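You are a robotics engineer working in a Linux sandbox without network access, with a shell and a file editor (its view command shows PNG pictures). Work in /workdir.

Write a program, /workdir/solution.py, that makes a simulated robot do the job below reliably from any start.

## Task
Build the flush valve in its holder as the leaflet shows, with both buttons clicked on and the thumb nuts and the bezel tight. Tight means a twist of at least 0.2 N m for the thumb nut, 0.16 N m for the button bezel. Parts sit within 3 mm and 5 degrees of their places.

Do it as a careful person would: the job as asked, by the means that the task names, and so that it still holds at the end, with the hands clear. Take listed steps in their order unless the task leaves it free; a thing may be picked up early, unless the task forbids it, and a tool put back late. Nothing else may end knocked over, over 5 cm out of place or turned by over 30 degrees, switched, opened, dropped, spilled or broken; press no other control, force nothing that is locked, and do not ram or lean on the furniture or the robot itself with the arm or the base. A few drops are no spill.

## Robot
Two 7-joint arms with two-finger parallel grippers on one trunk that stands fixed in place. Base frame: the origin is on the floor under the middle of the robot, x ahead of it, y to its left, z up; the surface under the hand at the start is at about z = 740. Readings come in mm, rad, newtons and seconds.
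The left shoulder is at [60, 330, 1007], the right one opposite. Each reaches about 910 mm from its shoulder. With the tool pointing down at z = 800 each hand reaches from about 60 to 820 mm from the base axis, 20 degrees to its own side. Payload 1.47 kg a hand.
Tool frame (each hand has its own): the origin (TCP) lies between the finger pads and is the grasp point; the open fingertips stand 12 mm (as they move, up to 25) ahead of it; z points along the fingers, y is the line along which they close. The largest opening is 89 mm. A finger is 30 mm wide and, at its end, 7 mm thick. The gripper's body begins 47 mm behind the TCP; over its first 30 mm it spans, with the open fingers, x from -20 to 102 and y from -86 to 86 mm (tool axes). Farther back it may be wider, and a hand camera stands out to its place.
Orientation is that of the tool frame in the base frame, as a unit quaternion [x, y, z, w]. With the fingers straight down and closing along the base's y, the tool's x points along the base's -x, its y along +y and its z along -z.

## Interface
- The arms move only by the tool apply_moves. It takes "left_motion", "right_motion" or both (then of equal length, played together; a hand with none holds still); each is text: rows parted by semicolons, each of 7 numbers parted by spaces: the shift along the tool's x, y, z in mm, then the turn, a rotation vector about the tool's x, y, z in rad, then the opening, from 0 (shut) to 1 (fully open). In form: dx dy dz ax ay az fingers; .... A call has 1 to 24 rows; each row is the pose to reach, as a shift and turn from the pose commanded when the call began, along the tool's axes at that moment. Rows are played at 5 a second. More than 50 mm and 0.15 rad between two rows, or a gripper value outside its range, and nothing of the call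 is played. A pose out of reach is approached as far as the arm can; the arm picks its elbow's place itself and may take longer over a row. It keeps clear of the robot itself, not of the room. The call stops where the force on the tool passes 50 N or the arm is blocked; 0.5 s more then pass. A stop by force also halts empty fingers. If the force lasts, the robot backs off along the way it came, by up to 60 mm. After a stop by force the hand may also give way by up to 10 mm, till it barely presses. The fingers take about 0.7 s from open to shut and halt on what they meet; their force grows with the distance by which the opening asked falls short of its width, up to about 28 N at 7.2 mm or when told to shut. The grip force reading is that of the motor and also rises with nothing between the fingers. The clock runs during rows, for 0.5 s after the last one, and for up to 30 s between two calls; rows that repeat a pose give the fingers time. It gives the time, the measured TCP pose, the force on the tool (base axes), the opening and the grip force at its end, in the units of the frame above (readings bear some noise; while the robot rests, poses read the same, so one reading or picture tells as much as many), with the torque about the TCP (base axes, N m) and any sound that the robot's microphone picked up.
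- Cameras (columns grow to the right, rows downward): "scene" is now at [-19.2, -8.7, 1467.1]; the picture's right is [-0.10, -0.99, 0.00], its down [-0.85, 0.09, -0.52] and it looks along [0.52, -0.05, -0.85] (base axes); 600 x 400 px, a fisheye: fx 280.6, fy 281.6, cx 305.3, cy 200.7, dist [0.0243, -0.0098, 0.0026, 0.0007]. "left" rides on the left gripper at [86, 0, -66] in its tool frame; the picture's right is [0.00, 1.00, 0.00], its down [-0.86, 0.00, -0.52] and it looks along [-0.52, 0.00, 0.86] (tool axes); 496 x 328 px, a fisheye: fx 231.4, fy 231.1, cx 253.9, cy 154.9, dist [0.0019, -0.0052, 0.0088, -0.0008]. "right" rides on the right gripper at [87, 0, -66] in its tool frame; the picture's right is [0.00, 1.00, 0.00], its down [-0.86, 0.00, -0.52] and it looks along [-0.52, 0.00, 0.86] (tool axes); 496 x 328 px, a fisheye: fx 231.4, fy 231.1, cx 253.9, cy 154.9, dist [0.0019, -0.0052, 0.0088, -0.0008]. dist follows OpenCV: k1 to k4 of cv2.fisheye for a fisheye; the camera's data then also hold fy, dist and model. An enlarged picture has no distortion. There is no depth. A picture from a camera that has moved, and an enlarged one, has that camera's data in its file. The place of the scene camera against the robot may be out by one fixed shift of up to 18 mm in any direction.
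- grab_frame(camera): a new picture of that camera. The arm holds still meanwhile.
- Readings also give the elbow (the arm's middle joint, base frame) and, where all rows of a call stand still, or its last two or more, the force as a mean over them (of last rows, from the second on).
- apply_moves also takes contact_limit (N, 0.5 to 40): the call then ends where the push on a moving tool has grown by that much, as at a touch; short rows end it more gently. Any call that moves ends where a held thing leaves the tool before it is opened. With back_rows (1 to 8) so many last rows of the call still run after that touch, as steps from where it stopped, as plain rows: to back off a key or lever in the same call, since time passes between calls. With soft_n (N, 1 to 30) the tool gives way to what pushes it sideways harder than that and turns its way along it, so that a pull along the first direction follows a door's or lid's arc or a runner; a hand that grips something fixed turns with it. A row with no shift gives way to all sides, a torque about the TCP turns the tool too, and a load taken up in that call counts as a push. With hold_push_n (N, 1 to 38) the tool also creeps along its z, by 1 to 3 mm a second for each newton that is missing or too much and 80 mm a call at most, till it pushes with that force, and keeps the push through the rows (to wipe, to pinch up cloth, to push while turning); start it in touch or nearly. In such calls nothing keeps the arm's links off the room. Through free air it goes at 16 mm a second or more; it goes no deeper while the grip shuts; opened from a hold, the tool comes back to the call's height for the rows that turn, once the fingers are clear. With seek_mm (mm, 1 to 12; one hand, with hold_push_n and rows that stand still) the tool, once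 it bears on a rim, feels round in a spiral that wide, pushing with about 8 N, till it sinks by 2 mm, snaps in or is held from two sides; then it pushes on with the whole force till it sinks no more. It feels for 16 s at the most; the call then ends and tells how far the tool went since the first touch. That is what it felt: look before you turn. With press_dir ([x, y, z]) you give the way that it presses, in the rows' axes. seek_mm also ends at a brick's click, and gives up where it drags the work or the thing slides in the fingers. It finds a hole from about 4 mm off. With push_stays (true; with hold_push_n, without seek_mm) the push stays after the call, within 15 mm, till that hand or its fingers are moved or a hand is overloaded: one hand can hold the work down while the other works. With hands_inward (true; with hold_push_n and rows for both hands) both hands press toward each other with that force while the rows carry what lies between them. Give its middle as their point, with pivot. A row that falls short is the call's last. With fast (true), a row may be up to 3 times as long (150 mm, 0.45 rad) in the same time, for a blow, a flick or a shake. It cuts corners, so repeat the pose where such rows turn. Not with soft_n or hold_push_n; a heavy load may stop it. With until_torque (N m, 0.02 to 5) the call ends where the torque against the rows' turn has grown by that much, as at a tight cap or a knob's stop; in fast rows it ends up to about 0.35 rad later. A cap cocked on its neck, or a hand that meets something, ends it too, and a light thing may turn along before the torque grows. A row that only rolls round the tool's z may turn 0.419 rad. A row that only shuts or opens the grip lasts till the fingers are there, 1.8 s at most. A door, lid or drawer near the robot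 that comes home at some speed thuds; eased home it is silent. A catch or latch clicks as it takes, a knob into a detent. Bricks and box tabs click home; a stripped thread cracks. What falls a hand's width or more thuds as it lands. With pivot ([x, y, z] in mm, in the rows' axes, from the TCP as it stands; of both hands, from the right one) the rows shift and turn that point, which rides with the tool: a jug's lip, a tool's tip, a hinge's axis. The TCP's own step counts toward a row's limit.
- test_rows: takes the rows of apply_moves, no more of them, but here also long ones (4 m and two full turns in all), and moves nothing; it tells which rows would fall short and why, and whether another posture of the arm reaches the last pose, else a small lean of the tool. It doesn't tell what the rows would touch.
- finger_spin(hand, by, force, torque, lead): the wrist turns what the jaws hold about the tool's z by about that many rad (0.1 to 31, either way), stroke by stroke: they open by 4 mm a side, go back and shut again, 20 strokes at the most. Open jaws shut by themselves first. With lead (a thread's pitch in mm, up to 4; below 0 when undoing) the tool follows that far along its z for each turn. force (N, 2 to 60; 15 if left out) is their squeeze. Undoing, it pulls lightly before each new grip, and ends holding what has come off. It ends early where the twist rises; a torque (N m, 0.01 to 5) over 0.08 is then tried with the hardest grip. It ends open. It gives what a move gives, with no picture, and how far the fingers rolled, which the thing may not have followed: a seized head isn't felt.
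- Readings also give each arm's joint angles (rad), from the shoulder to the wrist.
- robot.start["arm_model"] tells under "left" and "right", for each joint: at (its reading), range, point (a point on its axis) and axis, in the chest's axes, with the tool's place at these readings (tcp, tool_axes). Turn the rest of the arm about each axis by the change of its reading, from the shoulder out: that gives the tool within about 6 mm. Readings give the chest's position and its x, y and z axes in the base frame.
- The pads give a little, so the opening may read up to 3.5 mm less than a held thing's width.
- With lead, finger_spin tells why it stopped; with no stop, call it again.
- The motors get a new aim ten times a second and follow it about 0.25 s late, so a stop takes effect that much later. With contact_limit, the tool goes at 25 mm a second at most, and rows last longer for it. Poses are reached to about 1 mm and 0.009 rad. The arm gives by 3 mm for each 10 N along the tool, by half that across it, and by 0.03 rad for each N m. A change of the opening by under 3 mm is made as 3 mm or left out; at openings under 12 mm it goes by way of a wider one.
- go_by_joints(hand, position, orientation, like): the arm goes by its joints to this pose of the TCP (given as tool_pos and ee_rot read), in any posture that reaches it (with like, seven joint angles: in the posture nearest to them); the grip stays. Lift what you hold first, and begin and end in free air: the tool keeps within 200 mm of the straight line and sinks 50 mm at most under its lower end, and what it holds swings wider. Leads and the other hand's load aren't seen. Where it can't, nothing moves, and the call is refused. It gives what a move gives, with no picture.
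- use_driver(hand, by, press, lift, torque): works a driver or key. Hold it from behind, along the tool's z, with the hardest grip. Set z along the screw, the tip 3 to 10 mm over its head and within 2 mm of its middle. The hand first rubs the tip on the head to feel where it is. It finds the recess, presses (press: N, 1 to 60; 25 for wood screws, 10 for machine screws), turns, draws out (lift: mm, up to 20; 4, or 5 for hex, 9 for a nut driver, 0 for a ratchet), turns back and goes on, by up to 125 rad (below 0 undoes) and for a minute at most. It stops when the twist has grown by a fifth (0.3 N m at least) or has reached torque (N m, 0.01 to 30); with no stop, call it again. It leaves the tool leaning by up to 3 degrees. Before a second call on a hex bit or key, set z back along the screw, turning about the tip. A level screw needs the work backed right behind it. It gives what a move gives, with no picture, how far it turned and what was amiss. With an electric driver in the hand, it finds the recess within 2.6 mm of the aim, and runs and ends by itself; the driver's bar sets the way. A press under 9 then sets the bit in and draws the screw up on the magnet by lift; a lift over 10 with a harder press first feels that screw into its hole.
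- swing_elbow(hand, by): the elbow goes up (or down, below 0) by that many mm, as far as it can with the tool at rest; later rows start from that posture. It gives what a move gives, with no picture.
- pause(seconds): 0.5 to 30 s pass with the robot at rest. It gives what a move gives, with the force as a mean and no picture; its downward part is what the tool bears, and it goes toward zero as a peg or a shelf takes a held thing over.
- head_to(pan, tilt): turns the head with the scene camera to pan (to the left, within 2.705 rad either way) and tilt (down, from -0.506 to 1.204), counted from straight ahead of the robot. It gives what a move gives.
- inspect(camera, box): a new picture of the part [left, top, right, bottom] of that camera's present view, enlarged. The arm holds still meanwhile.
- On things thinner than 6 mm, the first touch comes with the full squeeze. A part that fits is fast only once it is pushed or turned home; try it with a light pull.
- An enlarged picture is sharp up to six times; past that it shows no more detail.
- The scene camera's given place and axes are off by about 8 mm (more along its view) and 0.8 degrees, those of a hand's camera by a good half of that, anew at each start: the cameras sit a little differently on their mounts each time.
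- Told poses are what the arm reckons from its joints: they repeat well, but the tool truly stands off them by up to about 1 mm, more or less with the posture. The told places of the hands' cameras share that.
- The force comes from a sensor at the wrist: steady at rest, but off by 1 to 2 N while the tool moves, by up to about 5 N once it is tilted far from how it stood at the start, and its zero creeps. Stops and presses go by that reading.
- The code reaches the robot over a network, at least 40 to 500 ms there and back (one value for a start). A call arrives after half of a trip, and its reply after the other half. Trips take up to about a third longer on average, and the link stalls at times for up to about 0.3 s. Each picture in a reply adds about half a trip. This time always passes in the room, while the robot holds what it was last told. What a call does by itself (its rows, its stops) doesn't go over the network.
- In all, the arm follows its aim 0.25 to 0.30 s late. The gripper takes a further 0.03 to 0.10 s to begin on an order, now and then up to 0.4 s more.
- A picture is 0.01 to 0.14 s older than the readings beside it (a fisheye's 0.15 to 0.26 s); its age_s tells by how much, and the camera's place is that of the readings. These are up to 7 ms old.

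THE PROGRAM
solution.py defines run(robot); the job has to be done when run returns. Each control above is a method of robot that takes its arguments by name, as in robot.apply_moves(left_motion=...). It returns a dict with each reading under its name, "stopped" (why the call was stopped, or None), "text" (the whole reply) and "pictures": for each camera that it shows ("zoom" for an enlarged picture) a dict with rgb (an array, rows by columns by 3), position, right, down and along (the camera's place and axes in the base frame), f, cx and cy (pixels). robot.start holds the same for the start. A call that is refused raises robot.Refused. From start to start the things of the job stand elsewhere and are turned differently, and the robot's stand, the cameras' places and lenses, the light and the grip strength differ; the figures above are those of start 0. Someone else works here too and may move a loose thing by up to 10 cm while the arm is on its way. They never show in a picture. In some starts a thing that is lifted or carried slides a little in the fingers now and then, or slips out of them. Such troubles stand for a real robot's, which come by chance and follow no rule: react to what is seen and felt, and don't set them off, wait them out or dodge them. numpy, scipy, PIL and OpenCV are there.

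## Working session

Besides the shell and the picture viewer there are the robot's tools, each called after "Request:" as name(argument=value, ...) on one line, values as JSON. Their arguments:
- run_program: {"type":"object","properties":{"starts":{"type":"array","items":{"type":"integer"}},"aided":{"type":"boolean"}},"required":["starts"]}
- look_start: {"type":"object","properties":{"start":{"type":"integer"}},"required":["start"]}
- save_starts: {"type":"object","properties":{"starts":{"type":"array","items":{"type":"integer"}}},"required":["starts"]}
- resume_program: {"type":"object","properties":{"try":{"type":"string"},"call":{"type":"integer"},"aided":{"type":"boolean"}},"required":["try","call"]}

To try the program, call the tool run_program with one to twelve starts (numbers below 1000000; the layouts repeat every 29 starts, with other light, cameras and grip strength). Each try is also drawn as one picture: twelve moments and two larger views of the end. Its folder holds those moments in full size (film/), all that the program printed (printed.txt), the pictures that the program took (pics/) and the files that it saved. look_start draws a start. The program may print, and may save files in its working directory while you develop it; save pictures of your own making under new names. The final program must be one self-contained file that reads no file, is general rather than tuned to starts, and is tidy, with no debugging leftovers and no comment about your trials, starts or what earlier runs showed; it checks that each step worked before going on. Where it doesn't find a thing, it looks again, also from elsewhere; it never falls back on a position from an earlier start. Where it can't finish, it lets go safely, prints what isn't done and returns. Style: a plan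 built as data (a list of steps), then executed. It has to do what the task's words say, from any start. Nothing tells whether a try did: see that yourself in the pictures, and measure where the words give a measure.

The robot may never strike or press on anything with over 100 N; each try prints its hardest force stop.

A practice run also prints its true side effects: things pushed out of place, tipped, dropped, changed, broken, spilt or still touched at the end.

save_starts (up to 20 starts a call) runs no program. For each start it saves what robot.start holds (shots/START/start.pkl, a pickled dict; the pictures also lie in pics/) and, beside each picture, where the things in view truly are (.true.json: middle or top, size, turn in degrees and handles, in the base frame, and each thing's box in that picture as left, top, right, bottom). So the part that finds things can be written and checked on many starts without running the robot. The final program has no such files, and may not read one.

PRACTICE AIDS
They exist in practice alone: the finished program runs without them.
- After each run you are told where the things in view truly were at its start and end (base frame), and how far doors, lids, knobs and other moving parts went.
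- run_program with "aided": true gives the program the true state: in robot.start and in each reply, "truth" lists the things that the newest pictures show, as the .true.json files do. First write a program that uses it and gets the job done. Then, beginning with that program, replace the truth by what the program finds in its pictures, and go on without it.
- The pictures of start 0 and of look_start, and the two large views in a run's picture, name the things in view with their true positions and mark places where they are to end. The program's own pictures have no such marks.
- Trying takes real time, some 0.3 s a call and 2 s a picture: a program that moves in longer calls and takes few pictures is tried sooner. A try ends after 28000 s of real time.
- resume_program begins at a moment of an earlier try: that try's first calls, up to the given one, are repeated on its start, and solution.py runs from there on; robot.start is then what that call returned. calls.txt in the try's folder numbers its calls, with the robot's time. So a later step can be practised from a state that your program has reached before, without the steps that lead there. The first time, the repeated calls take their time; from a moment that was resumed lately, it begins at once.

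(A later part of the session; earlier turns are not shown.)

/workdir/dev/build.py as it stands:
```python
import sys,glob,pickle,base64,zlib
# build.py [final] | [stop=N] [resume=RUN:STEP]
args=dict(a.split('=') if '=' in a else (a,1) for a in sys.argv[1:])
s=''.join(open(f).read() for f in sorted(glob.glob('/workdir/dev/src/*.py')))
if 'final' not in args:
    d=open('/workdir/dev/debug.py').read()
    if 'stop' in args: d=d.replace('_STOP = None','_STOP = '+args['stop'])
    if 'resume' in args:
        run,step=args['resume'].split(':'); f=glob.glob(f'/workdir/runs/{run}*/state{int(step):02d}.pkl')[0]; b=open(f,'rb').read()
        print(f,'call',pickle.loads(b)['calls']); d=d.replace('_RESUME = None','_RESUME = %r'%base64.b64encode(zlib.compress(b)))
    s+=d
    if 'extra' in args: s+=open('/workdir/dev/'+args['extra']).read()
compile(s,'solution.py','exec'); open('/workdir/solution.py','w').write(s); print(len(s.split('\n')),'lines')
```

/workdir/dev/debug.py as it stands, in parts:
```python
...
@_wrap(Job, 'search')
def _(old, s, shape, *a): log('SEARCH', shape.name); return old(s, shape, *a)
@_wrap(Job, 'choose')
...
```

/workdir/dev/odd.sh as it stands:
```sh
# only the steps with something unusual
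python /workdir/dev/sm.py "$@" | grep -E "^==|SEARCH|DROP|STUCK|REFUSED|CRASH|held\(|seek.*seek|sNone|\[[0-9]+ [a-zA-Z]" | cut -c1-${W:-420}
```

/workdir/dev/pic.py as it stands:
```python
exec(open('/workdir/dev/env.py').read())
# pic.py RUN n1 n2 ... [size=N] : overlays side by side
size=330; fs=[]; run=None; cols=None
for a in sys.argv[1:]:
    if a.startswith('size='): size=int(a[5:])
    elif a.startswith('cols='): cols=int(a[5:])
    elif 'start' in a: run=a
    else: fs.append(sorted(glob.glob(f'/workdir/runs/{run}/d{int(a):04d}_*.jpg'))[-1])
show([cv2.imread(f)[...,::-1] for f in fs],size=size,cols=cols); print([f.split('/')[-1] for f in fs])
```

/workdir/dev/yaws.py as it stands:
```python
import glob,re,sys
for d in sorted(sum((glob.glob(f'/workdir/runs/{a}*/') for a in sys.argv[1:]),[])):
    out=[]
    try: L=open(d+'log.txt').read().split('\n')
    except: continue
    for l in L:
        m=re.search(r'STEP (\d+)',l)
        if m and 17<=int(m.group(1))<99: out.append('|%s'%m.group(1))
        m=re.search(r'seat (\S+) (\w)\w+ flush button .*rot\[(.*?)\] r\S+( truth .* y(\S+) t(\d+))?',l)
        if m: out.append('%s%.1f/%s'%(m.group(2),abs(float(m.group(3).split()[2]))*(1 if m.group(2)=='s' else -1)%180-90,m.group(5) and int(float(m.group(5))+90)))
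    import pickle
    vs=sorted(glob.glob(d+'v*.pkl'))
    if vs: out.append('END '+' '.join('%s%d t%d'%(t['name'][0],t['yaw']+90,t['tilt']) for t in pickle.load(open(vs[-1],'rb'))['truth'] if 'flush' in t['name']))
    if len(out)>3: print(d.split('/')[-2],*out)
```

Request:
run_program(starts=[29,31,35,36,39,41,42,43,44,45], aided=true)

```text
start 29: the program ran to its end; ended at 148 s after 93 calls; force stops 0; side effects: none; picture: runs/047_start29/film.png
truly, at the start (base frame, mm): valve seal middle [436.0, 218.0, 748.0], turned 138.0 degrees; overflow tube middle [662.0, 234.0, 789.0], turned -7.0 degrees; large float middle [573.0, 275.0, 753.0], turned 86.0 degrees; float collar middle [553.0, 161.0, 747.0], turned 123.0 degrees; small float middle [724.0, 34.0, 751.0], turned 97.0 degrees; float collar middle [578.0, 351.0, 747.0], turned 17.0 degrees; column spacer middle [683.0, 101.0, 790.0], turned -64.0 degrees; push rod middle [565.0, -266.0, 763.0], turned -90.0 degrees; column spacer middle [683.0, -153.0, 790.0], turned 174.0 degrees; push rod middle [565.0, -314.0, 763.0], turned -90.0 degrees; valve bridge middle [496.0, -42.0, 755.0], turned -99.0 degrees; thumb nut middle [631.0, -218.0, 747.0], turned -66.0 degrees; thumb nut middle [734.0, -110.0, 747.0], turned -101.0 degrees; small flush button middle [512.0, -218.0, 749.0], turned -94.0 degrees; large flush button middle [496.0, -333.0, 752.0], turned 127.0 degrees; button bezel middle [704.0, -394.0, 756.0], turned 129.0 degrees
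truly, at the end (base frame, mm): valve seal middle [593.0, 1.0, 790.0], turned 120.0 degrees; overflow tube middle [653.0, 150.0, 789.0], turned -8.0 degrees; large float middle [573.0, 275.0, 753.0], turned 86.0 degrees; float collar middle [553.0, 161.0, 747.0], turned 123.0 degrees; small float middle [724.0, 34.0, 751.0], turned 97.0 degrees; float collar middle [578.0, 351.0, 747.0], turned 17.0 degrees; column spacer middle [683.0, 101.0, 790.0], turned -64.0 degrees; push rod middle [565.0, -266.0, 763.0], turned -90.0 degrees; column spacer middle [683.0, -153.0, 790.0], turned 174.0 degrees; push rod middle [565.0, -314.0, 763.0], turned -90.0 degrees; valve bridge middle [496.0, -42.0, 755.0], turned -99.0 degrees; thumb nut middle [631.0, -218.0, 747.0], turned -66.0 degrees; thumb nut middle [734.0, -110.0, 747.0], turned -101.0 degrees; small flush button middle [512.0, -218.0, 749.0], turned -94.0 degrees; large flush button middle [496.0, -333.0, 752.0], turned 127.0 degrees; button bezel middle [704.0, -394.0, 756.0], turned 129.0 degrees
ne 2139, in bring
    move = job.fetch(self)
  File "solution.py", line 1866, in fetch
    self.search(step.shape, last_seen, wary=attempt % 3 == 2)
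    ~~~~~~~~~~~^^^^^^^^^^^^^^^^^^^^^^^^^^^^^^^^^^^^^^^^^^^^^^
  File "solution.py", line 2348, in <lambda>
    old = getattr(cls, name); setattr(cls, name, lambda self, *a, **k: f(old, self, *a, **k))
                                                                       ~^^^^^^^^^^^^^^^^^^^^
TypeError: _() got an unexpected keyword argument 'wary'

start 31: the program ran to its end; ended at 1536 s after 769 calls; force stops 0; side effects: none; picture: runs/047_start31/film.png
truly, at the start (base frame, mm): valve seal middle [429.0, -53.0, 748.0], turned 3.0 degrees; overflow tube middle [763.0, 130.0, 789.0], turned 60.0 degrees; large float middle [670.0, 169.0, 753.0], turned -87.0 degrees; float collar middle [702.0, 5.0, 747.0], turned -163.0 degrees; small float middle [625.0, 385.0, 751.0], turned 167.0 degrees; float collar middle [602.0, 243.0, 747.0], turned 121.0 degrees; column spacer middle [753.0, -259.0, 790.0], turned 64.0 degrees; push rod middle [565.0, -266.0, 763.0], turned -90.0 degrees; column spacer middle [449.0, -422.0, 790.0], turned -16.0 degrees; push rod middle [565.0, -314.0, 763.0], turned -90.0 degrees; valve bridge middle [466.0, 98.0, 755.0], turned 59.0 degrees; thumb nut middle [639.0, -182.0, 747.0], turned 171.0 degrees; thumb nut middle [505.0, -307.0, 747.0], turned -151.0 degrees; small flush button middle [525.0, -140.0, 749.0], turned -87.0 degrees; large flush button middle [753.0, -381.0, 752.0], turned 99.0 degrees; button bezel middle [819.0, -152.0, 756.0], turned 10.0 degrees
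truly, at the end (base frame, mm): valve seal middle [595.0, -1.0, 790.0], turned 23.0 degrees; overflow tube middle [595.0, -1.0, 835.0], turned 46.0 degrees; large float middle [595.0, -1.0, 805.0], turned -102.0 degrees; float collar middle [595.0, -2.0, 825.0], turned -132.0 degrees; small float middle [595.0, -2.0, 844.0], turned 140.0 degrees; float collar middle [595.0, -2.0, 862.0], turned 107.0 degrees; column spacer middle [595.0, 61.0, 826.0], turned 100.0 degrees; push rod middle [595.0, 11.0, 907.0], turned -60.0 degrees; column spacer middle [595.0, -73.0, 826.0], turned 29.0 degrees; push rod middle [595.0, -13.0, 907.0], turned -28.0 degrees; valve bridge middle [595.0, -6.0, 891.0], turned -90.0 degrees; thumb nut middle [594.0, 61.0, 892.0], turned -171.0 degrees; thumb nut middle [596.0, -73.0, 892.0], turned -133.0 degrees; small flush button middle [595.0, 11.0, 919.0], turned -88.0 degrees; large flush button middle [595.0, -10.0, 919.0], turned -90.0 degrees; button bezel middle [595.0, -1.0, 912.0], turned 27.0 degrees

start 35: the program ran to its end; ended at 145 s after 93 calls; force stops 0; side effects: none; picture: runs/047_start35/film.png
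truly, at the start (base frame, mm): valve seal middle [632.0, 218.0, 748.0], turned 67.0 degrees; overflow tube middle [444.0, 387.0, 789.0], turned -170.0 degrees; large float middle [493.0, 215.0, 753.0], turned -59.0 degrees; float collar middle [739.0, 278.0, 747.0], turned 124.0 degrees; small float middle [569.0, 367.0, 751.0], turned 34.0 degrees; float collar middle [645.0, 134.0, 747.0], turned 14.0 degrees; column spacer middle [447.0, -196.0, 790.0], turned 149.0 degrees; push rod middle [565.0, -266.0, 763.0], turned -90.0 degrees; column spacer middle [726.0, -11.0, 790.0], turned -48.0 degrees; push rod middle [565.0, -314.0, 763.0], turned -90.0 degrees; valve bridge middle [467.0, -75.0, 755.0], turned -119.0 degrees; thumb nut middle [471.0, -269.0, 747.0], turned 5.0 degrees; thumb nut middle [669.0, -265.0, 747.0], turned 39.0 degrees; small flush button middle [611.0, -275.0, 749.0], turned 46.0 degrees; large flush button middle [717.0, -90.0, 752.0], turned 104.0 degrees; button bezel middle [594.0, -159.0, 756.0], turned 89.0 degrees
truly, at the end (base frame, mm): valve seal middle [595.0, 1.0, 791.0], turned 38.0 degrees; overflow tube middle [418.0, 340.0, 789.0], turned -164.0 degrees; large float middle [493.0, 215.0, 753.0], turned -59.0 degrees; float collar middle [739.0, 278.0, 747.0], turned 124.0 degrees; small float middle [569.0, 367.0, 751.0], turned 34.0 degrees; float collar middle [645.0, 134.0, 747.0], turned 14.0 degrees; column spacer middle [447.0, -196.0, 790.0], turned 149.0 degrees; push rod middle [565.0, -266.0, 763.0], turned -90.0 degrees; column spacer middle [726.0, -11.0, 790.0], turned -48.0 degrees; push rod middle [565.0, -314.0, 763.0], turned -90.0 degrees; valve bridge middle [467.0, -75.0, 755.0], turned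 -119.0 degrees; thumb nut middle [471.0, -269.0, 747.0], turned 5.0 degrees; thumb nut middle [669.0, -265.0, 747.0], turned 39.0 degrees; small flush button middle [611.0, -275.0, 749.0], turned 46.0 degrees; large flush button middle [717.0, -90.0, 752.0], turned 104.0 degrees; button bezel middle [594.0, -159.0, 756.0], turned 89.0 degrees
ne 2139, in bring
    move = job.fetch(self)
  File "solution.py", line 1866, in fetch
    self.search(step.shape, last_seen, wary=attempt % 3 == 2)
    ~~~~~~~~~~~^^^^^^^^^^^^^^^^^^^^^^^^^^^^^^^^^^^^^^^^^^^^^^
  File "solution.py", line 2348, in <lambda>
    old = getattr(cls, name); setattr(cls, name, lambda self, *a, **k: f(old, self, *a, **k))
                                                                       ~^^^^^^^^^^^^^^^^^^^^
TypeError: _() got an unexpected keyword argument 'wary'

start 36: the program ran to its end; ended at 1606 s after 787 calls; force stops 0; side effects: none; picture: runs/047_start36/film.png
truly, at the start (base frame, mm): valve seal middle [641.0, 200.0, 748.0], turned -147.0 degrees; overflow tube middle [625.0, -96.0, 789.0], turned 103.0 degrees; large float middle [763.0, 382.0, 753.0], turned -24.0 degrees; float collar middle [611.0, 389.0, 747.0], turned -178.0 degrees; small float middle [483.0, 250.0, 751.0], turned 134.0 degrees; float collar middle [764.0, 117.0, 747.0], turned -173.0 degrees; column spacer middle [535.0, -185.0, 790.0], turned -156.0 degrees; push rod middle [615.0, -216.0, 763.0], turned -90.0 degrees; column spacer middle [559.0, -358.0, 790.0], turned -81.0 degrees; push rod middle [615.0, -264.0, 763.0], turned -90.0 degrees; valve bridge middle [521.0, 113.0, 755.0], turned 121.0 degrees; thumb nut middle [730.0, -106.0, 747.0], turned 17.0 degrees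; thumb nut middle [826.0, -289.0, 747.0], turned -118.0 degrees; small flush button middle [458.0, -226.0, 749.0], turned 55.0 degrees; large flush button middle [506.0, -122.0, 752.0], turned 33.0 degrees; button bezel middle [693.0, -172.0, 756.0], turned -2.0 degrees
truly, at the end (base frame, mm): valve seal middle [644.0, 50.0, 790.0], turned -159.0 degrees; overflow tube middle [645.0, 49.0, 835.0], turned 119.0 degrees; large float middle [645.0, 50.0, 805.0], turned -23.0 degrees; float collar middle [645.0, 49.0, 863.0], turned 153.0 degrees; small float middle [645.0, 50.0, 844.0], turned 120.0 degrees; float collar middle [645.0, 50.0, 826.0], turned 173.0 degrees; column spacer middle [644.0, 111.0, 826.0], turned -126.0 degrees; push rod middle [645.0, 60.0, 907.0], turned -73.0 degrees; column spacer middle [646.0, -22.0, 826.0], turned -48.0 degrees; push rod middle [645.0, 36.0, 907.0], turned -16.0 degrees; valve bridge middle [645.0, 43.0, 891.0], turned -89.0 degrees; thumb nut middle [644.0, 111.0, 892.0], turned 35.0 degrees; thumb nut middle [646.0, -23.0, 892.0], turned -99.0 degrees; small flush button middle [644.0, 61.0, 919.0], turned -89.0 degrees; large flush button middle [645.0, 39.0, 919.0], turned -90.0 degrees; button bezel middle [645.0, 48.0, 912.0], turned 15.0 degrees

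start 39: the program ran to its end; ended at 1447 s after 780 calls; force stops 0; side effects: none; picture: runs/047_start39/film.png
truly, at the start (base frame, mm): valve seal middle [687.0, 81.0, 748.0], turned -70.0 degrees; overflow tube middle [551.0, 89.0, 789.0], turned 41.0 degrees; large float middle [519.0, 358.0, 753.0], turned 141.0 degrees; float collar middle [589.0, 265.0, 747.0], turned 65.0 degrees; small float middle [635.0, 187.0, 751.0], turned -117.0 degrees; float collar middle [787.0, -91.0, 747.0], turned 32.0 degrees; column spacer middle [489.0, -173.0, 790.0], turned -8.0 degrees; push rod middle [565.0, -316.0, 763.0], turned -90.0 degrees; column spacer middle [526.0, -90.0, 790.0], turned 106.0 degrees; push rod middle [565.0, -364.0, 763.0], turned -90.0 degrees; valve bridge middle [686.0, -247.0, 755.0], turned 71.0 degrees; thumb nut middle [414.0, -13.0, 747.0], turned -31.0 degrees; thumb nut middle [499.0, -250.0, 747.0], turned -153.0 degrees; small flush button middle [533.0, -426.0, 749.0], turned 15.0 degrees; large flush button middle [665.0, -419.0, 752.0], turned -100.0 degrees; button bezel middle [572.0, -514.0, 756.0], turned 55.0 degrees
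truly, at the end (base frame, mm): valve seal middle [595.0, -50.0, 790.0], turned -84.0 degrees; overflow tube middle [595.0, -51.0, 835.0], turned 28.0 degrees; large float middle [595.0, -50.0, 805.0], turned 98.0 degrees; float collar middle [596.0, -50.0, 863.0], turned 36.0 degrees; small float middle [595.0, -50.0, 844.0], turned -130.0 degrees; float collar middle [595.0, -50.0, 826.0], turned 63.0 degrees; column spacer middle [596.0, -123.0, 826.0], turned -9.0 degrees; push rod middle [595.0, -38.0, 907.0], turned -59.0 degrees; column spacer middle [594.0, 11.0, 826.0], turned 131.0 degrees; push rod middle [595.0, -62.0, 907.0], turned -15.0 degrees; valve bridge middle [595.0, -55.0, 891.0], turned -89.0 degrees; thumb nut middle [595.0, 11.0, 892.0], turned -43.0 degrees; thumb nut middle [596.0, -123.0, 892.0], turned -151.0 degrees; small flush button middle [595.0, -38.0, 919.0], turned -89.0 degrees; large flush button middle [596.0, -60.0, 919.0], turned -90.0 degrees; button bezel middle [595.0, -50.0, 912.0], turned 101.0 degrees

start 41: the program ran to its end; ended at 394 s after 260 calls; force stops 0; side effects: none; picture: runs/047_start41/film.png
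truly, at the start (base frame, mm): valve seal middle [566.0, 153.0, 748.0], turned -26.0 degrees; overflow tube middle [776.0, 29.0, 789.0], turned -155.0 degrees; large float middle [655.0, 246.0, 753.0], turned 114.0 degrees; float collar middle [458.0, 152.0, 747.0], turned 168.0 degrees; small float middle [475.0, 235.0, 751.0], turned 122.0 degrees; float collar middle [618.0, 324.0, 747.0], turned 142.0 degrees; column spacer middle [512.0, -244.0, 790.0], turned 153.0 degrees; push rod middle [565.0, -266.0, 763.0], turned -90.0 degrees; column spacer middle [560.0, -136.0, 790.0], turned -114.0 degrees; valve bridge middle [434.0, 11.0, 755.0], turned 106.0 degrees; thumb nut middle [430.0, -117.0, 747.0], turned -71.0 degrees; thumb nut middle [616.0, -230.0, 747.0], turned 161.0 degrees; small flush button middle [411.0, -298.0, 749.0], turned 86.0 degrees; large flush button middle [839.0, -301.0, 752.0], turned 178.0 degrees; button bezel middle [762.0, -270.0, 756.0], turned -78.0 degrees; valve base middle [595.0, -5.0, 822.0], turned -90.0 degrees
truly, at the end (base frame, mm): valve seal middle [595.0, 1.0, 790.0], turned -38.0 degrees; overflow tube middle [596.0, 1.0, 835.0], turned -153.0 degrees; large float middle [596.0, 1.0, 805.0], turned -170.0 degrees; float collar middle [595.0, 1.0, 826.0], turned 156.0 degrees; small float middle [596.0, 0.0, 844.0], turned 108.0 degrees; float collar middle [617.0, 188.0, 747.0], turned 96.0 degrees; column spacer middle [512.0, -244.0, 790.0], turned 153.0 degrees; push rod middle [565.0, -266.0, 763.0], turned -90.0 degrees; column spacer middle [560.0, -136.0, 790.0], turned -114.0 degrees; push rod middle [565.0, -314.0, 763.0], turned -90.0 degrees; valve bridge middle [434.0, 11.0, 755.0], turned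 106.0 degrees; thumb nut middle [430.0, -117.0, 747.0], turned -71.0 degrees; thumb nut middle [616.0, -230.0, 747.0], turned 161.0 degrees; small flush button middle [411.0, -298.0, 749.0], turned 86.0 degrees; large flush button middle [839.0, -301.0, 752.0], turned 178.0 degrees; button bezel middle [762.0, -270.0, 756.0], turned -78.0 degrees
ne 2139, in bring
    move = job.fetch(self)
  File "solution.py", line 1866, in fetch
    self.search(step.shape, last_seen, wary=attempt % 3 == 2)
    ~~~~~~~~~~~^^^^^^^^^^^^^^^^^^^^^^^^^^^^^^^^^^^^^^^^^^^^^^
  File "solution.py", line 2348, in <lambda>
    old = getattr(cls, name); setattr(cls, name, lambda self, *a, **k: f(old, self, *a, **k))
                                                                       ~^^^^^^^^^^^^^^^^^^^^
TypeError: _() got an unexpected keyword argument 'wary'

start 42: the program ran to its end; ended at 470 s after 332 calls; force stops 0; side effects: none; picture: runs/047_start42/film.png
truly, at the start (base frame, mm): valve seal middle [508.0, 57.0, 748.0], turned -106.0 degrees; overflow tube middle [578.0, 333.0, 789.0], turned 82.0 degrees; large float middle [516.0, 144.0, 753.0], turned 170.0 degrees; float collar middle [708.0, -8.0, 747.0], turned 60.0 degrees; small float middle [600.0, 94.0, 751.0], turned 131.0 degrees; float collar middle [611.0, 241.0, 747.0], turned 16.0 degrees; column spacer middle [689.0, -116.0, 790.0], turned 76.0 degrees; push rod middle [565.0, -316.0, 763.0], turned -90.0 degrees; column spacer middle [793.0, -255.0, 790.0], turned 17.0 degrees; push rod middle [565.0, -364.0, 763.0], turned -90.0 degrees; valve bridge middle [427.0, 10.0, 755.0], turned -92.0 degrees; thumb nut middle [559.0, -242.0, 747.0], turned 150.0 degrees; thumb nut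 middle [599.0, -430.0, 747.0], turned 54.0 degrees; small flush button middle [721.0, -213.0, 749.0], turned 114.0 degrees; large flush button middle [592.0, -186.0, 752.0], turned 92.0 degrees; button bezel middle [507.0, -411.0, 756.0], turned 110.0 degrees
truly, at the end (base frame, mm): valve seal middle [595.0, -49.0, 790.0], turned -151.0 degrees; overflow tube middle [596.0, -49.0, 835.0], turned 50.0 degrees; large float middle [596.0, -49.0, 805.0], turned 156.0 degrees; float collar middle [597.0, -49.0, 825.0], turned 74.0 degrees; small float middle [597.0, -49.0, 844.0], turned 116.0 degrees; float collar middle [597.0, -48.0, 862.0], turned -16.0 degrees; column spacer middle [595.0, 12.0, 826.0], turned 90.0 degrees; push rod middle [565.0, -316.0, 763.0], turned -90.0 degrees; column spacer middle [728.0, -259.0, 753.0], turned 87.0 degrees; push rod middle [565.0, -364.0, 763.0], turned -90.0 degrees; valve bridge middle [427.0, 10.0, 755.0], turned -92.0 degrees; thumb nut middle [559.0, -242.0, 747.0], turned 150.0 degrees; thumb nut middle [599.0, -430.0, 747.0], turned 54.0 degrees; small flush button middle [721.0, -213.0, 749.0], turned 114.0 degrees; large flush button middle [592.0, -186.0, 752.0], turned 92.0 degrees; button bezel middle [507.0, -411.0, 756.0], turned 110.0 degrees
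ne 2139, in bring
    move = job.fetch(self)
  File "solution.py", line 1866, in fetch
    self.search(step.shape, last_seen, wary=attempt % 3 == 2)
    ~~~~~~~~~~~^^^^^^^^^^^^^^^^^^^^^^^^^^^^^^^^^^^^^^^^^^^^^^
  File "solution.py", line 2348, in <lambda>
    old = getattr(cls, name); setattr(cls, name, lambda self, *a, **k: f(old, self, *a, **k))
                                                                       ~^^^^^^^^^^^^^^^^^^^^
TypeError: _() got an unexpected keyword argument 'wary'

start 43: the program ran to its end; ended at 529 s after 396 calls; force stops 0; side effects: none; picture: runs/047_start43/film.png
truly, at the start (base frame, mm): valve seal middle [365.0, 110.0, 748.0], turned -58.0 degrees; overflow tube middle [489.0, 220.0, 789.0], turned -32.0 degrees; large float middle [460.0, 369.0, 753.0], turned -77.0 degrees; float collar middle [631.0, 97.0, 747.0], turned -180.0 degrees; small float middle [549.0, 309.0, 751.0], turned 166.0 degrees; float collar middle [660.0, 14.0, 747.0], turned -154.0 degrees; column spacer middle [592.0, -143.0, 790.0], turned -146.0 degrees; push rod middle [515.0, -216.0, 763.0], turned -90.0 degrees; column spacer middle [656.0, -74.0, 790.0], turned 98.0 degrees; push rod middle [515.0, -264.0, 763.0], turned -90.0 degrees; valve bridge middle [450.0, -44.0, 755.0], turned -100.0 degrees; thumb nut middle [471.0, 135.0, 747.0], turned 40.0 degrees; thumb nut middle [377.0, -37.0, 747.0], turned 155.0 degrees; small flush button middle [457.0, -333.0, 749.0], turned -86.0 degrees; large flush button middle [427.0, -210.0, 752.0], turned -135.0 degrees; button bezel middle [694.0, -391.0, 756.0], turned 125.0 degrees
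truly, at the end (base frame, mm): valve seal middle [546.0, 50.0, 790.0], turned -67.0 degrees; overflow tube middle [545.0, 50.0, 835.0], turned -45.0 degrees; large float middle [546.0, 49.0, 805.0], turned -108.0 degrees; float collar middle [545.0, 50.0, 825.0], turned 150.0 degrees; small float middle [546.0, 50.0, 844.0], turned 134.0 degrees; float collar middle [546.0, 50.0, 862.0], turned -165.0 degrees; column spacer middle [546.0, -22.0, 826.0], turned -136.0 degrees; push rod middle [515.0, -216.0, 763.0], turned -90.0 degrees; column spacer middle [545.0, 113.0, 826.0], turned 116.0 degrees; push rod middle [515.0, -264.0, 763.0], turned -90.0 degrees; valve bridge middle [545.0, 46.0, 891.0], turned -90.0 degrees; thumb nut middle [471.0, 135.0, 747.0], turned 40.0 degrees; thumb nut middle [377.0, -37.0, 747.0], turned 155.0 degrees; small flush button middle [457.0, -333.0, 749.0], turned -86.0 degrees; large flush button middle [427.0, -210.0, 752.0], turned -135.0 degrees; button bezel middle [694.0, -391.0, 756.0], turned 125.0 degrees
ne 2139, in bring
    move = job.fetch(self)
  File "solution.py", line 1866, in fetch
    self.search(step.shape, last_seen, wary=attempt % 3 == 2)
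    ~~~~~~~~~~~^^^^^^^^^^^^^^^^^^^^^^^^^^^^^^^^^^^^^^^^^^^^^^
  File "solution.py", line 2348, in <lambda>
    old = getattr(cls, name); setattr(cls, name, lambda self, *a, **k: f(old, self, *a, **k))
                                                                       ~^^^^^^^^^^^^^^^^^^^^
TypeError: _() got an unexpected keyword argument 'wary'

start 44: the program ran to its end; ended at 1422 s after 765 calls; force stops 0; side effects: none; picture: runs/047_start44/film.png
truly, at the start (base frame, mm): valve seal middle [625.0, 225.0, 748.0], turned 154.0 degrees; overflow tube middle [377.0, 355.0, 789.0], turned 82.0 degrees; large float middle [464.0, 446.0, 753.0], turned -94.0 degrees; float collar middle [716.0, 55.0, 747.0], turned 153.0 degrees; small float middle [494.0, 190.0, 751.0], turned 138.0 degrees; float collar middle [384.0, 220.0, 747.0], turned 29.0 degrees; column spacer middle [488.0, -134.0, 790.0], turned -43.0 degrees; push rod middle [515.0, -216.0, 763.0], turned -90.0 degrees; column spacer middle [707.0, -171.0, 790.0], turned 65.0 degrees; push rod middle [515.0, -264.0, 763.0], turned -90.0 degrees; valve bridge middle [428.0, 39.0, 755.0], turned -62.0 degrees; thumb nut middle [580.0, -278.0, 747.0], turned 68.0 degrees; thumb nut middle [635.0, 103.0, 747.0], turned 43.0 degrees; small flush button middle [363.0, -263.0, 749.0], turned -177.0 degrees; large flush button middle [675.0, -276.0, 752.0], turned -77.0 degrees; button bezel middle [713.0, -379.0, 756.0], turned -116.0 degrees
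truly, at the end (base frame, mm): valve seal middle [545.0, 50.0, 790.0], turned 125.0 degrees; overflow tube middle [545.0, 50.0, 835.0], turned 52.0 degrees; large float middle [545.0, 50.0, 805.0], turned -136.0 degrees; float collar middle [546.0, 50.0, 825.0], turned 154.0 degrees; small float middle [545.0, 50.0, 844.0], turned 125.0 degrees; float collar middle [545.0, 50.0, 862.0], turned 17.0 degrees; column spacer middle [544.0, 111.0, 826.0], turned -27.0 degrees; column spacer middle [546.0, -23.0, 826.0], turned 80.0 degrees; push rod middle [545.0, 37.0, 907.0], turned -29.0 degrees; valve bridge middle [545.0, 44.0, 891.0], turned -89.0 degrees; thumb nut middle [546.0, -23.0, 892.0], turned 87.0 degrees; thumb nut middle [544.0, 111.0, 892.0], turned -28.0 degrees; small flush button middle [545.0, 61.0, 919.0], turned -89.0 degrees; large flush button middle [545.0, 39.0, 919.0], turned -89.0 degrees; button bezel middle [545.0, 49.0, 912.0], turned -69.0 degrees

start 45: the program ran to its end; ended at 1460 s after 795 calls; force stops 0; side effects: none; picture: runs/047_start45/film.png
truly, at the start (base frame, mm): valve seal middle [435.0, 488.0, 748.0], turned 29.0 degrees; overflow tube middle [550.0, 478.0, 789.0], turned 57.0 degrees; large float middle [518.0, 371.0, 753.0], turned -29.0 degrees; float collar middle [656.0, 299.0, 747.0], turned -102.0 degrees; small float middle [557.0, 271.0, 751.0], turned -105.0 degrees; float collar middle [670.0, 90.0, 747.0], turned -1.0 degrees; column spacer middle [595.0, -271.0, 790.0], turned -97.0 degrees; column spacer middle [674.0, -68.0, 790.0], turned -96.0 degrees; push rod middle [565.0, -214.0, 763.0], turned -90.0 degrees; valve bridge middle [470.0, -67.0, 755.0], turned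 166.0 degrees; thumb nut middle [745.0, -106.0, 747.0], turned -103.0 degrees; thumb nut middle [610.0, -52.0, 747.0], turned 35.0 degrees; small flush button middle [431.0, -151.0, 749.0], turned 173.0 degrees; large flush button middle [481.0, -265.0, 752.0], turned -92.0 degrees; button bezel middle [809.0, 1.0, 756.0], turned -24.0 degrees; valve base middle [595.0, 95.0, 822.0], turned -90.0 degrees
truly, at the end (base frame, mm): valve seal middle [595.0, 100.0, 790.0], turned -29.0 degrees; overflow tube middle [595.0, 100.0, 835.0], turned 13.0 degrees; large float middle [595.0, 100.0, 805.0], turned -58.0 degrees; float collar middle [596.0, 101.0, 863.0], turned -118.0 degrees; small float middle [596.0, 100.0, 844.0], turned -120.0 degrees; float collar middle [596.0, 101.0, 826.0], turned -30.0 degrees; column spacer middle [596.0, 28.0, 826.0], turned -76.0 degrees; column spacer middle [594.0, 162.0, 826.0], turned -83.0 degrees; push rod middle [595.0, 88.0, 907.0], turned -87.0 degrees; valve bridge middle [595.0, 95.0, 891.0], turned -89.0 degrees; thumb nut middle [596.0, 28.0, 892.0], turned -84.0 degrees; thumb nut middle [594.0, 162.0, 892.0], turned 31.0 degrees; small flush button middle [595.0, 112.0, 919.0], turned -89.0 degrees; large flush button middle [595.0, 90.0, 919.0], turned -89.0 degrees; button bezel middle [595.0, 100.0, 912.0], turned -23.0 degrees
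```

```bash
cd /workdir; sed -i "s/def _(old, s, shape, \*a): log('SEARCH', shape.name); return old(s, shape, \*a)/def _(old, s, shape, *a, **k): log('SEARCH', shape.name, k); return old(s, shape, *a, **k)/" dev/debug.py; grep -n "SEARCH" dev/debug.py; python dev/build.py; W=400 bash dev/odd.sh 047; python dev/yaws.py 047; python dev/pic.py 047_start29 93 size=500; cp /tmp/t.png /tmp/t0.png;  python dev/pic.py 047_start35 93 size=500; python -c "
import cv2,numpy as np
a,b=cv2.imread('/tmp/t0.png'),cv2.imread('/tmp/t.png'); cv2.imwrite('/tmp/t.png',np.hstack([a[:500,:500],b[:500,:500]]))"
```

```text
63:def _(old, s, shape, *a, **k): log('SEARCH', shape.name, k); return old(s, shape, *a, **k)
2474 lines
== 047_start29
3@82: L0 [92 the overflow tube does not lie as it seemed to] CRASH END real 204
== 047_start31
19@600: L0> L60> held(652 r0.94 d9) L0 ok s1.2/.98
== 047_start35
0@1: [39 PRINT buttons swapped -0.24]
3@82: L0 [92 the overflow tube does not lie as it seemed to] CRASH END real 195
== 047_start36
16@521: R15 held(546 r0.93 d8) seek ok s1.5/.94
== 047_start39
== 047_start41
7@230: L0 thud [251 the float collar has slipped out of the fingers] sNone/.00 CRASH END real 419
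== 047_start42
9@313: R15 [331 the column spacer has slipped out of the fingers] CRASH END real 551
== 047_start43
11@390: CRASH END real 679
== 047_start44
== 047_start45
7@220: L0 held(242 r0.96 d4) ok s1.5/.76
047_start31 |17 l1.0/1 |18 l1.8/1 l-1.1/-1 |19 s-2.9/-2 |20 s-3.3/-2 s0.8/1 |21 |22 END s2 t0 l0 t0
047_start36 |17 l0.8/0 |18 l1.4/0 l-1.3/-1 |19 s1.8/3 |20 s2.8/3 s-0.8/0 |21 |22 END s1 t0 l0 t0
047_start39 |17 l3.7/3 |18 l3.2/3 l-0.4/0 |19 s-1.0/-1 |20 s-1.2/-1 s0.2/0 |21 |22 END s1 t0 l0 t0
047_start44 |17 l2.9/2 |18 l2.1/2 l1.1/0 |19 s1.3/2 |20 s1.7/2 s-0.2/0 |21 |22 END s1 t0 l1 t0
047_start45 |17 l4.7/5 |18 l5.2/5 l-0.1/0 |19 s-3.4/-3 |20 s-3.7/-3 s0.0/0 |21 |22 END s1 t0 l1 t0Traceback (most recent call last):
  File "/workdir/dev/pic.py", line 8, in <module>
    else: fs.append(sorted(glob.glob(f'/workdir/runs/{run}/d{int(a):04d}_*.jpg'))[-1])
                    ~~~~~~~~~~~~~~~~~~~~~~~~~~~~~~~~~~~~~~~~~~~~~~~~~~~~~~~~~~~~~^^^^
IndexError: list index out of range
Traceback (most recent call last):
  File "/workdir/dev/pic.py", line 8, in <module>
    else: fs.append(sorted(glob.glob(f'/workdir/runs/{run}/d{int(a):04d}_*.jpg'))[-1])
                    ~~~~~~~~~~~~~~~~~~~~~~~~~~~~~~~~~~~~~~~~~~~~~~~~~~~~~~~~~~~~~^^^^
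IndexError: list index out of range
```

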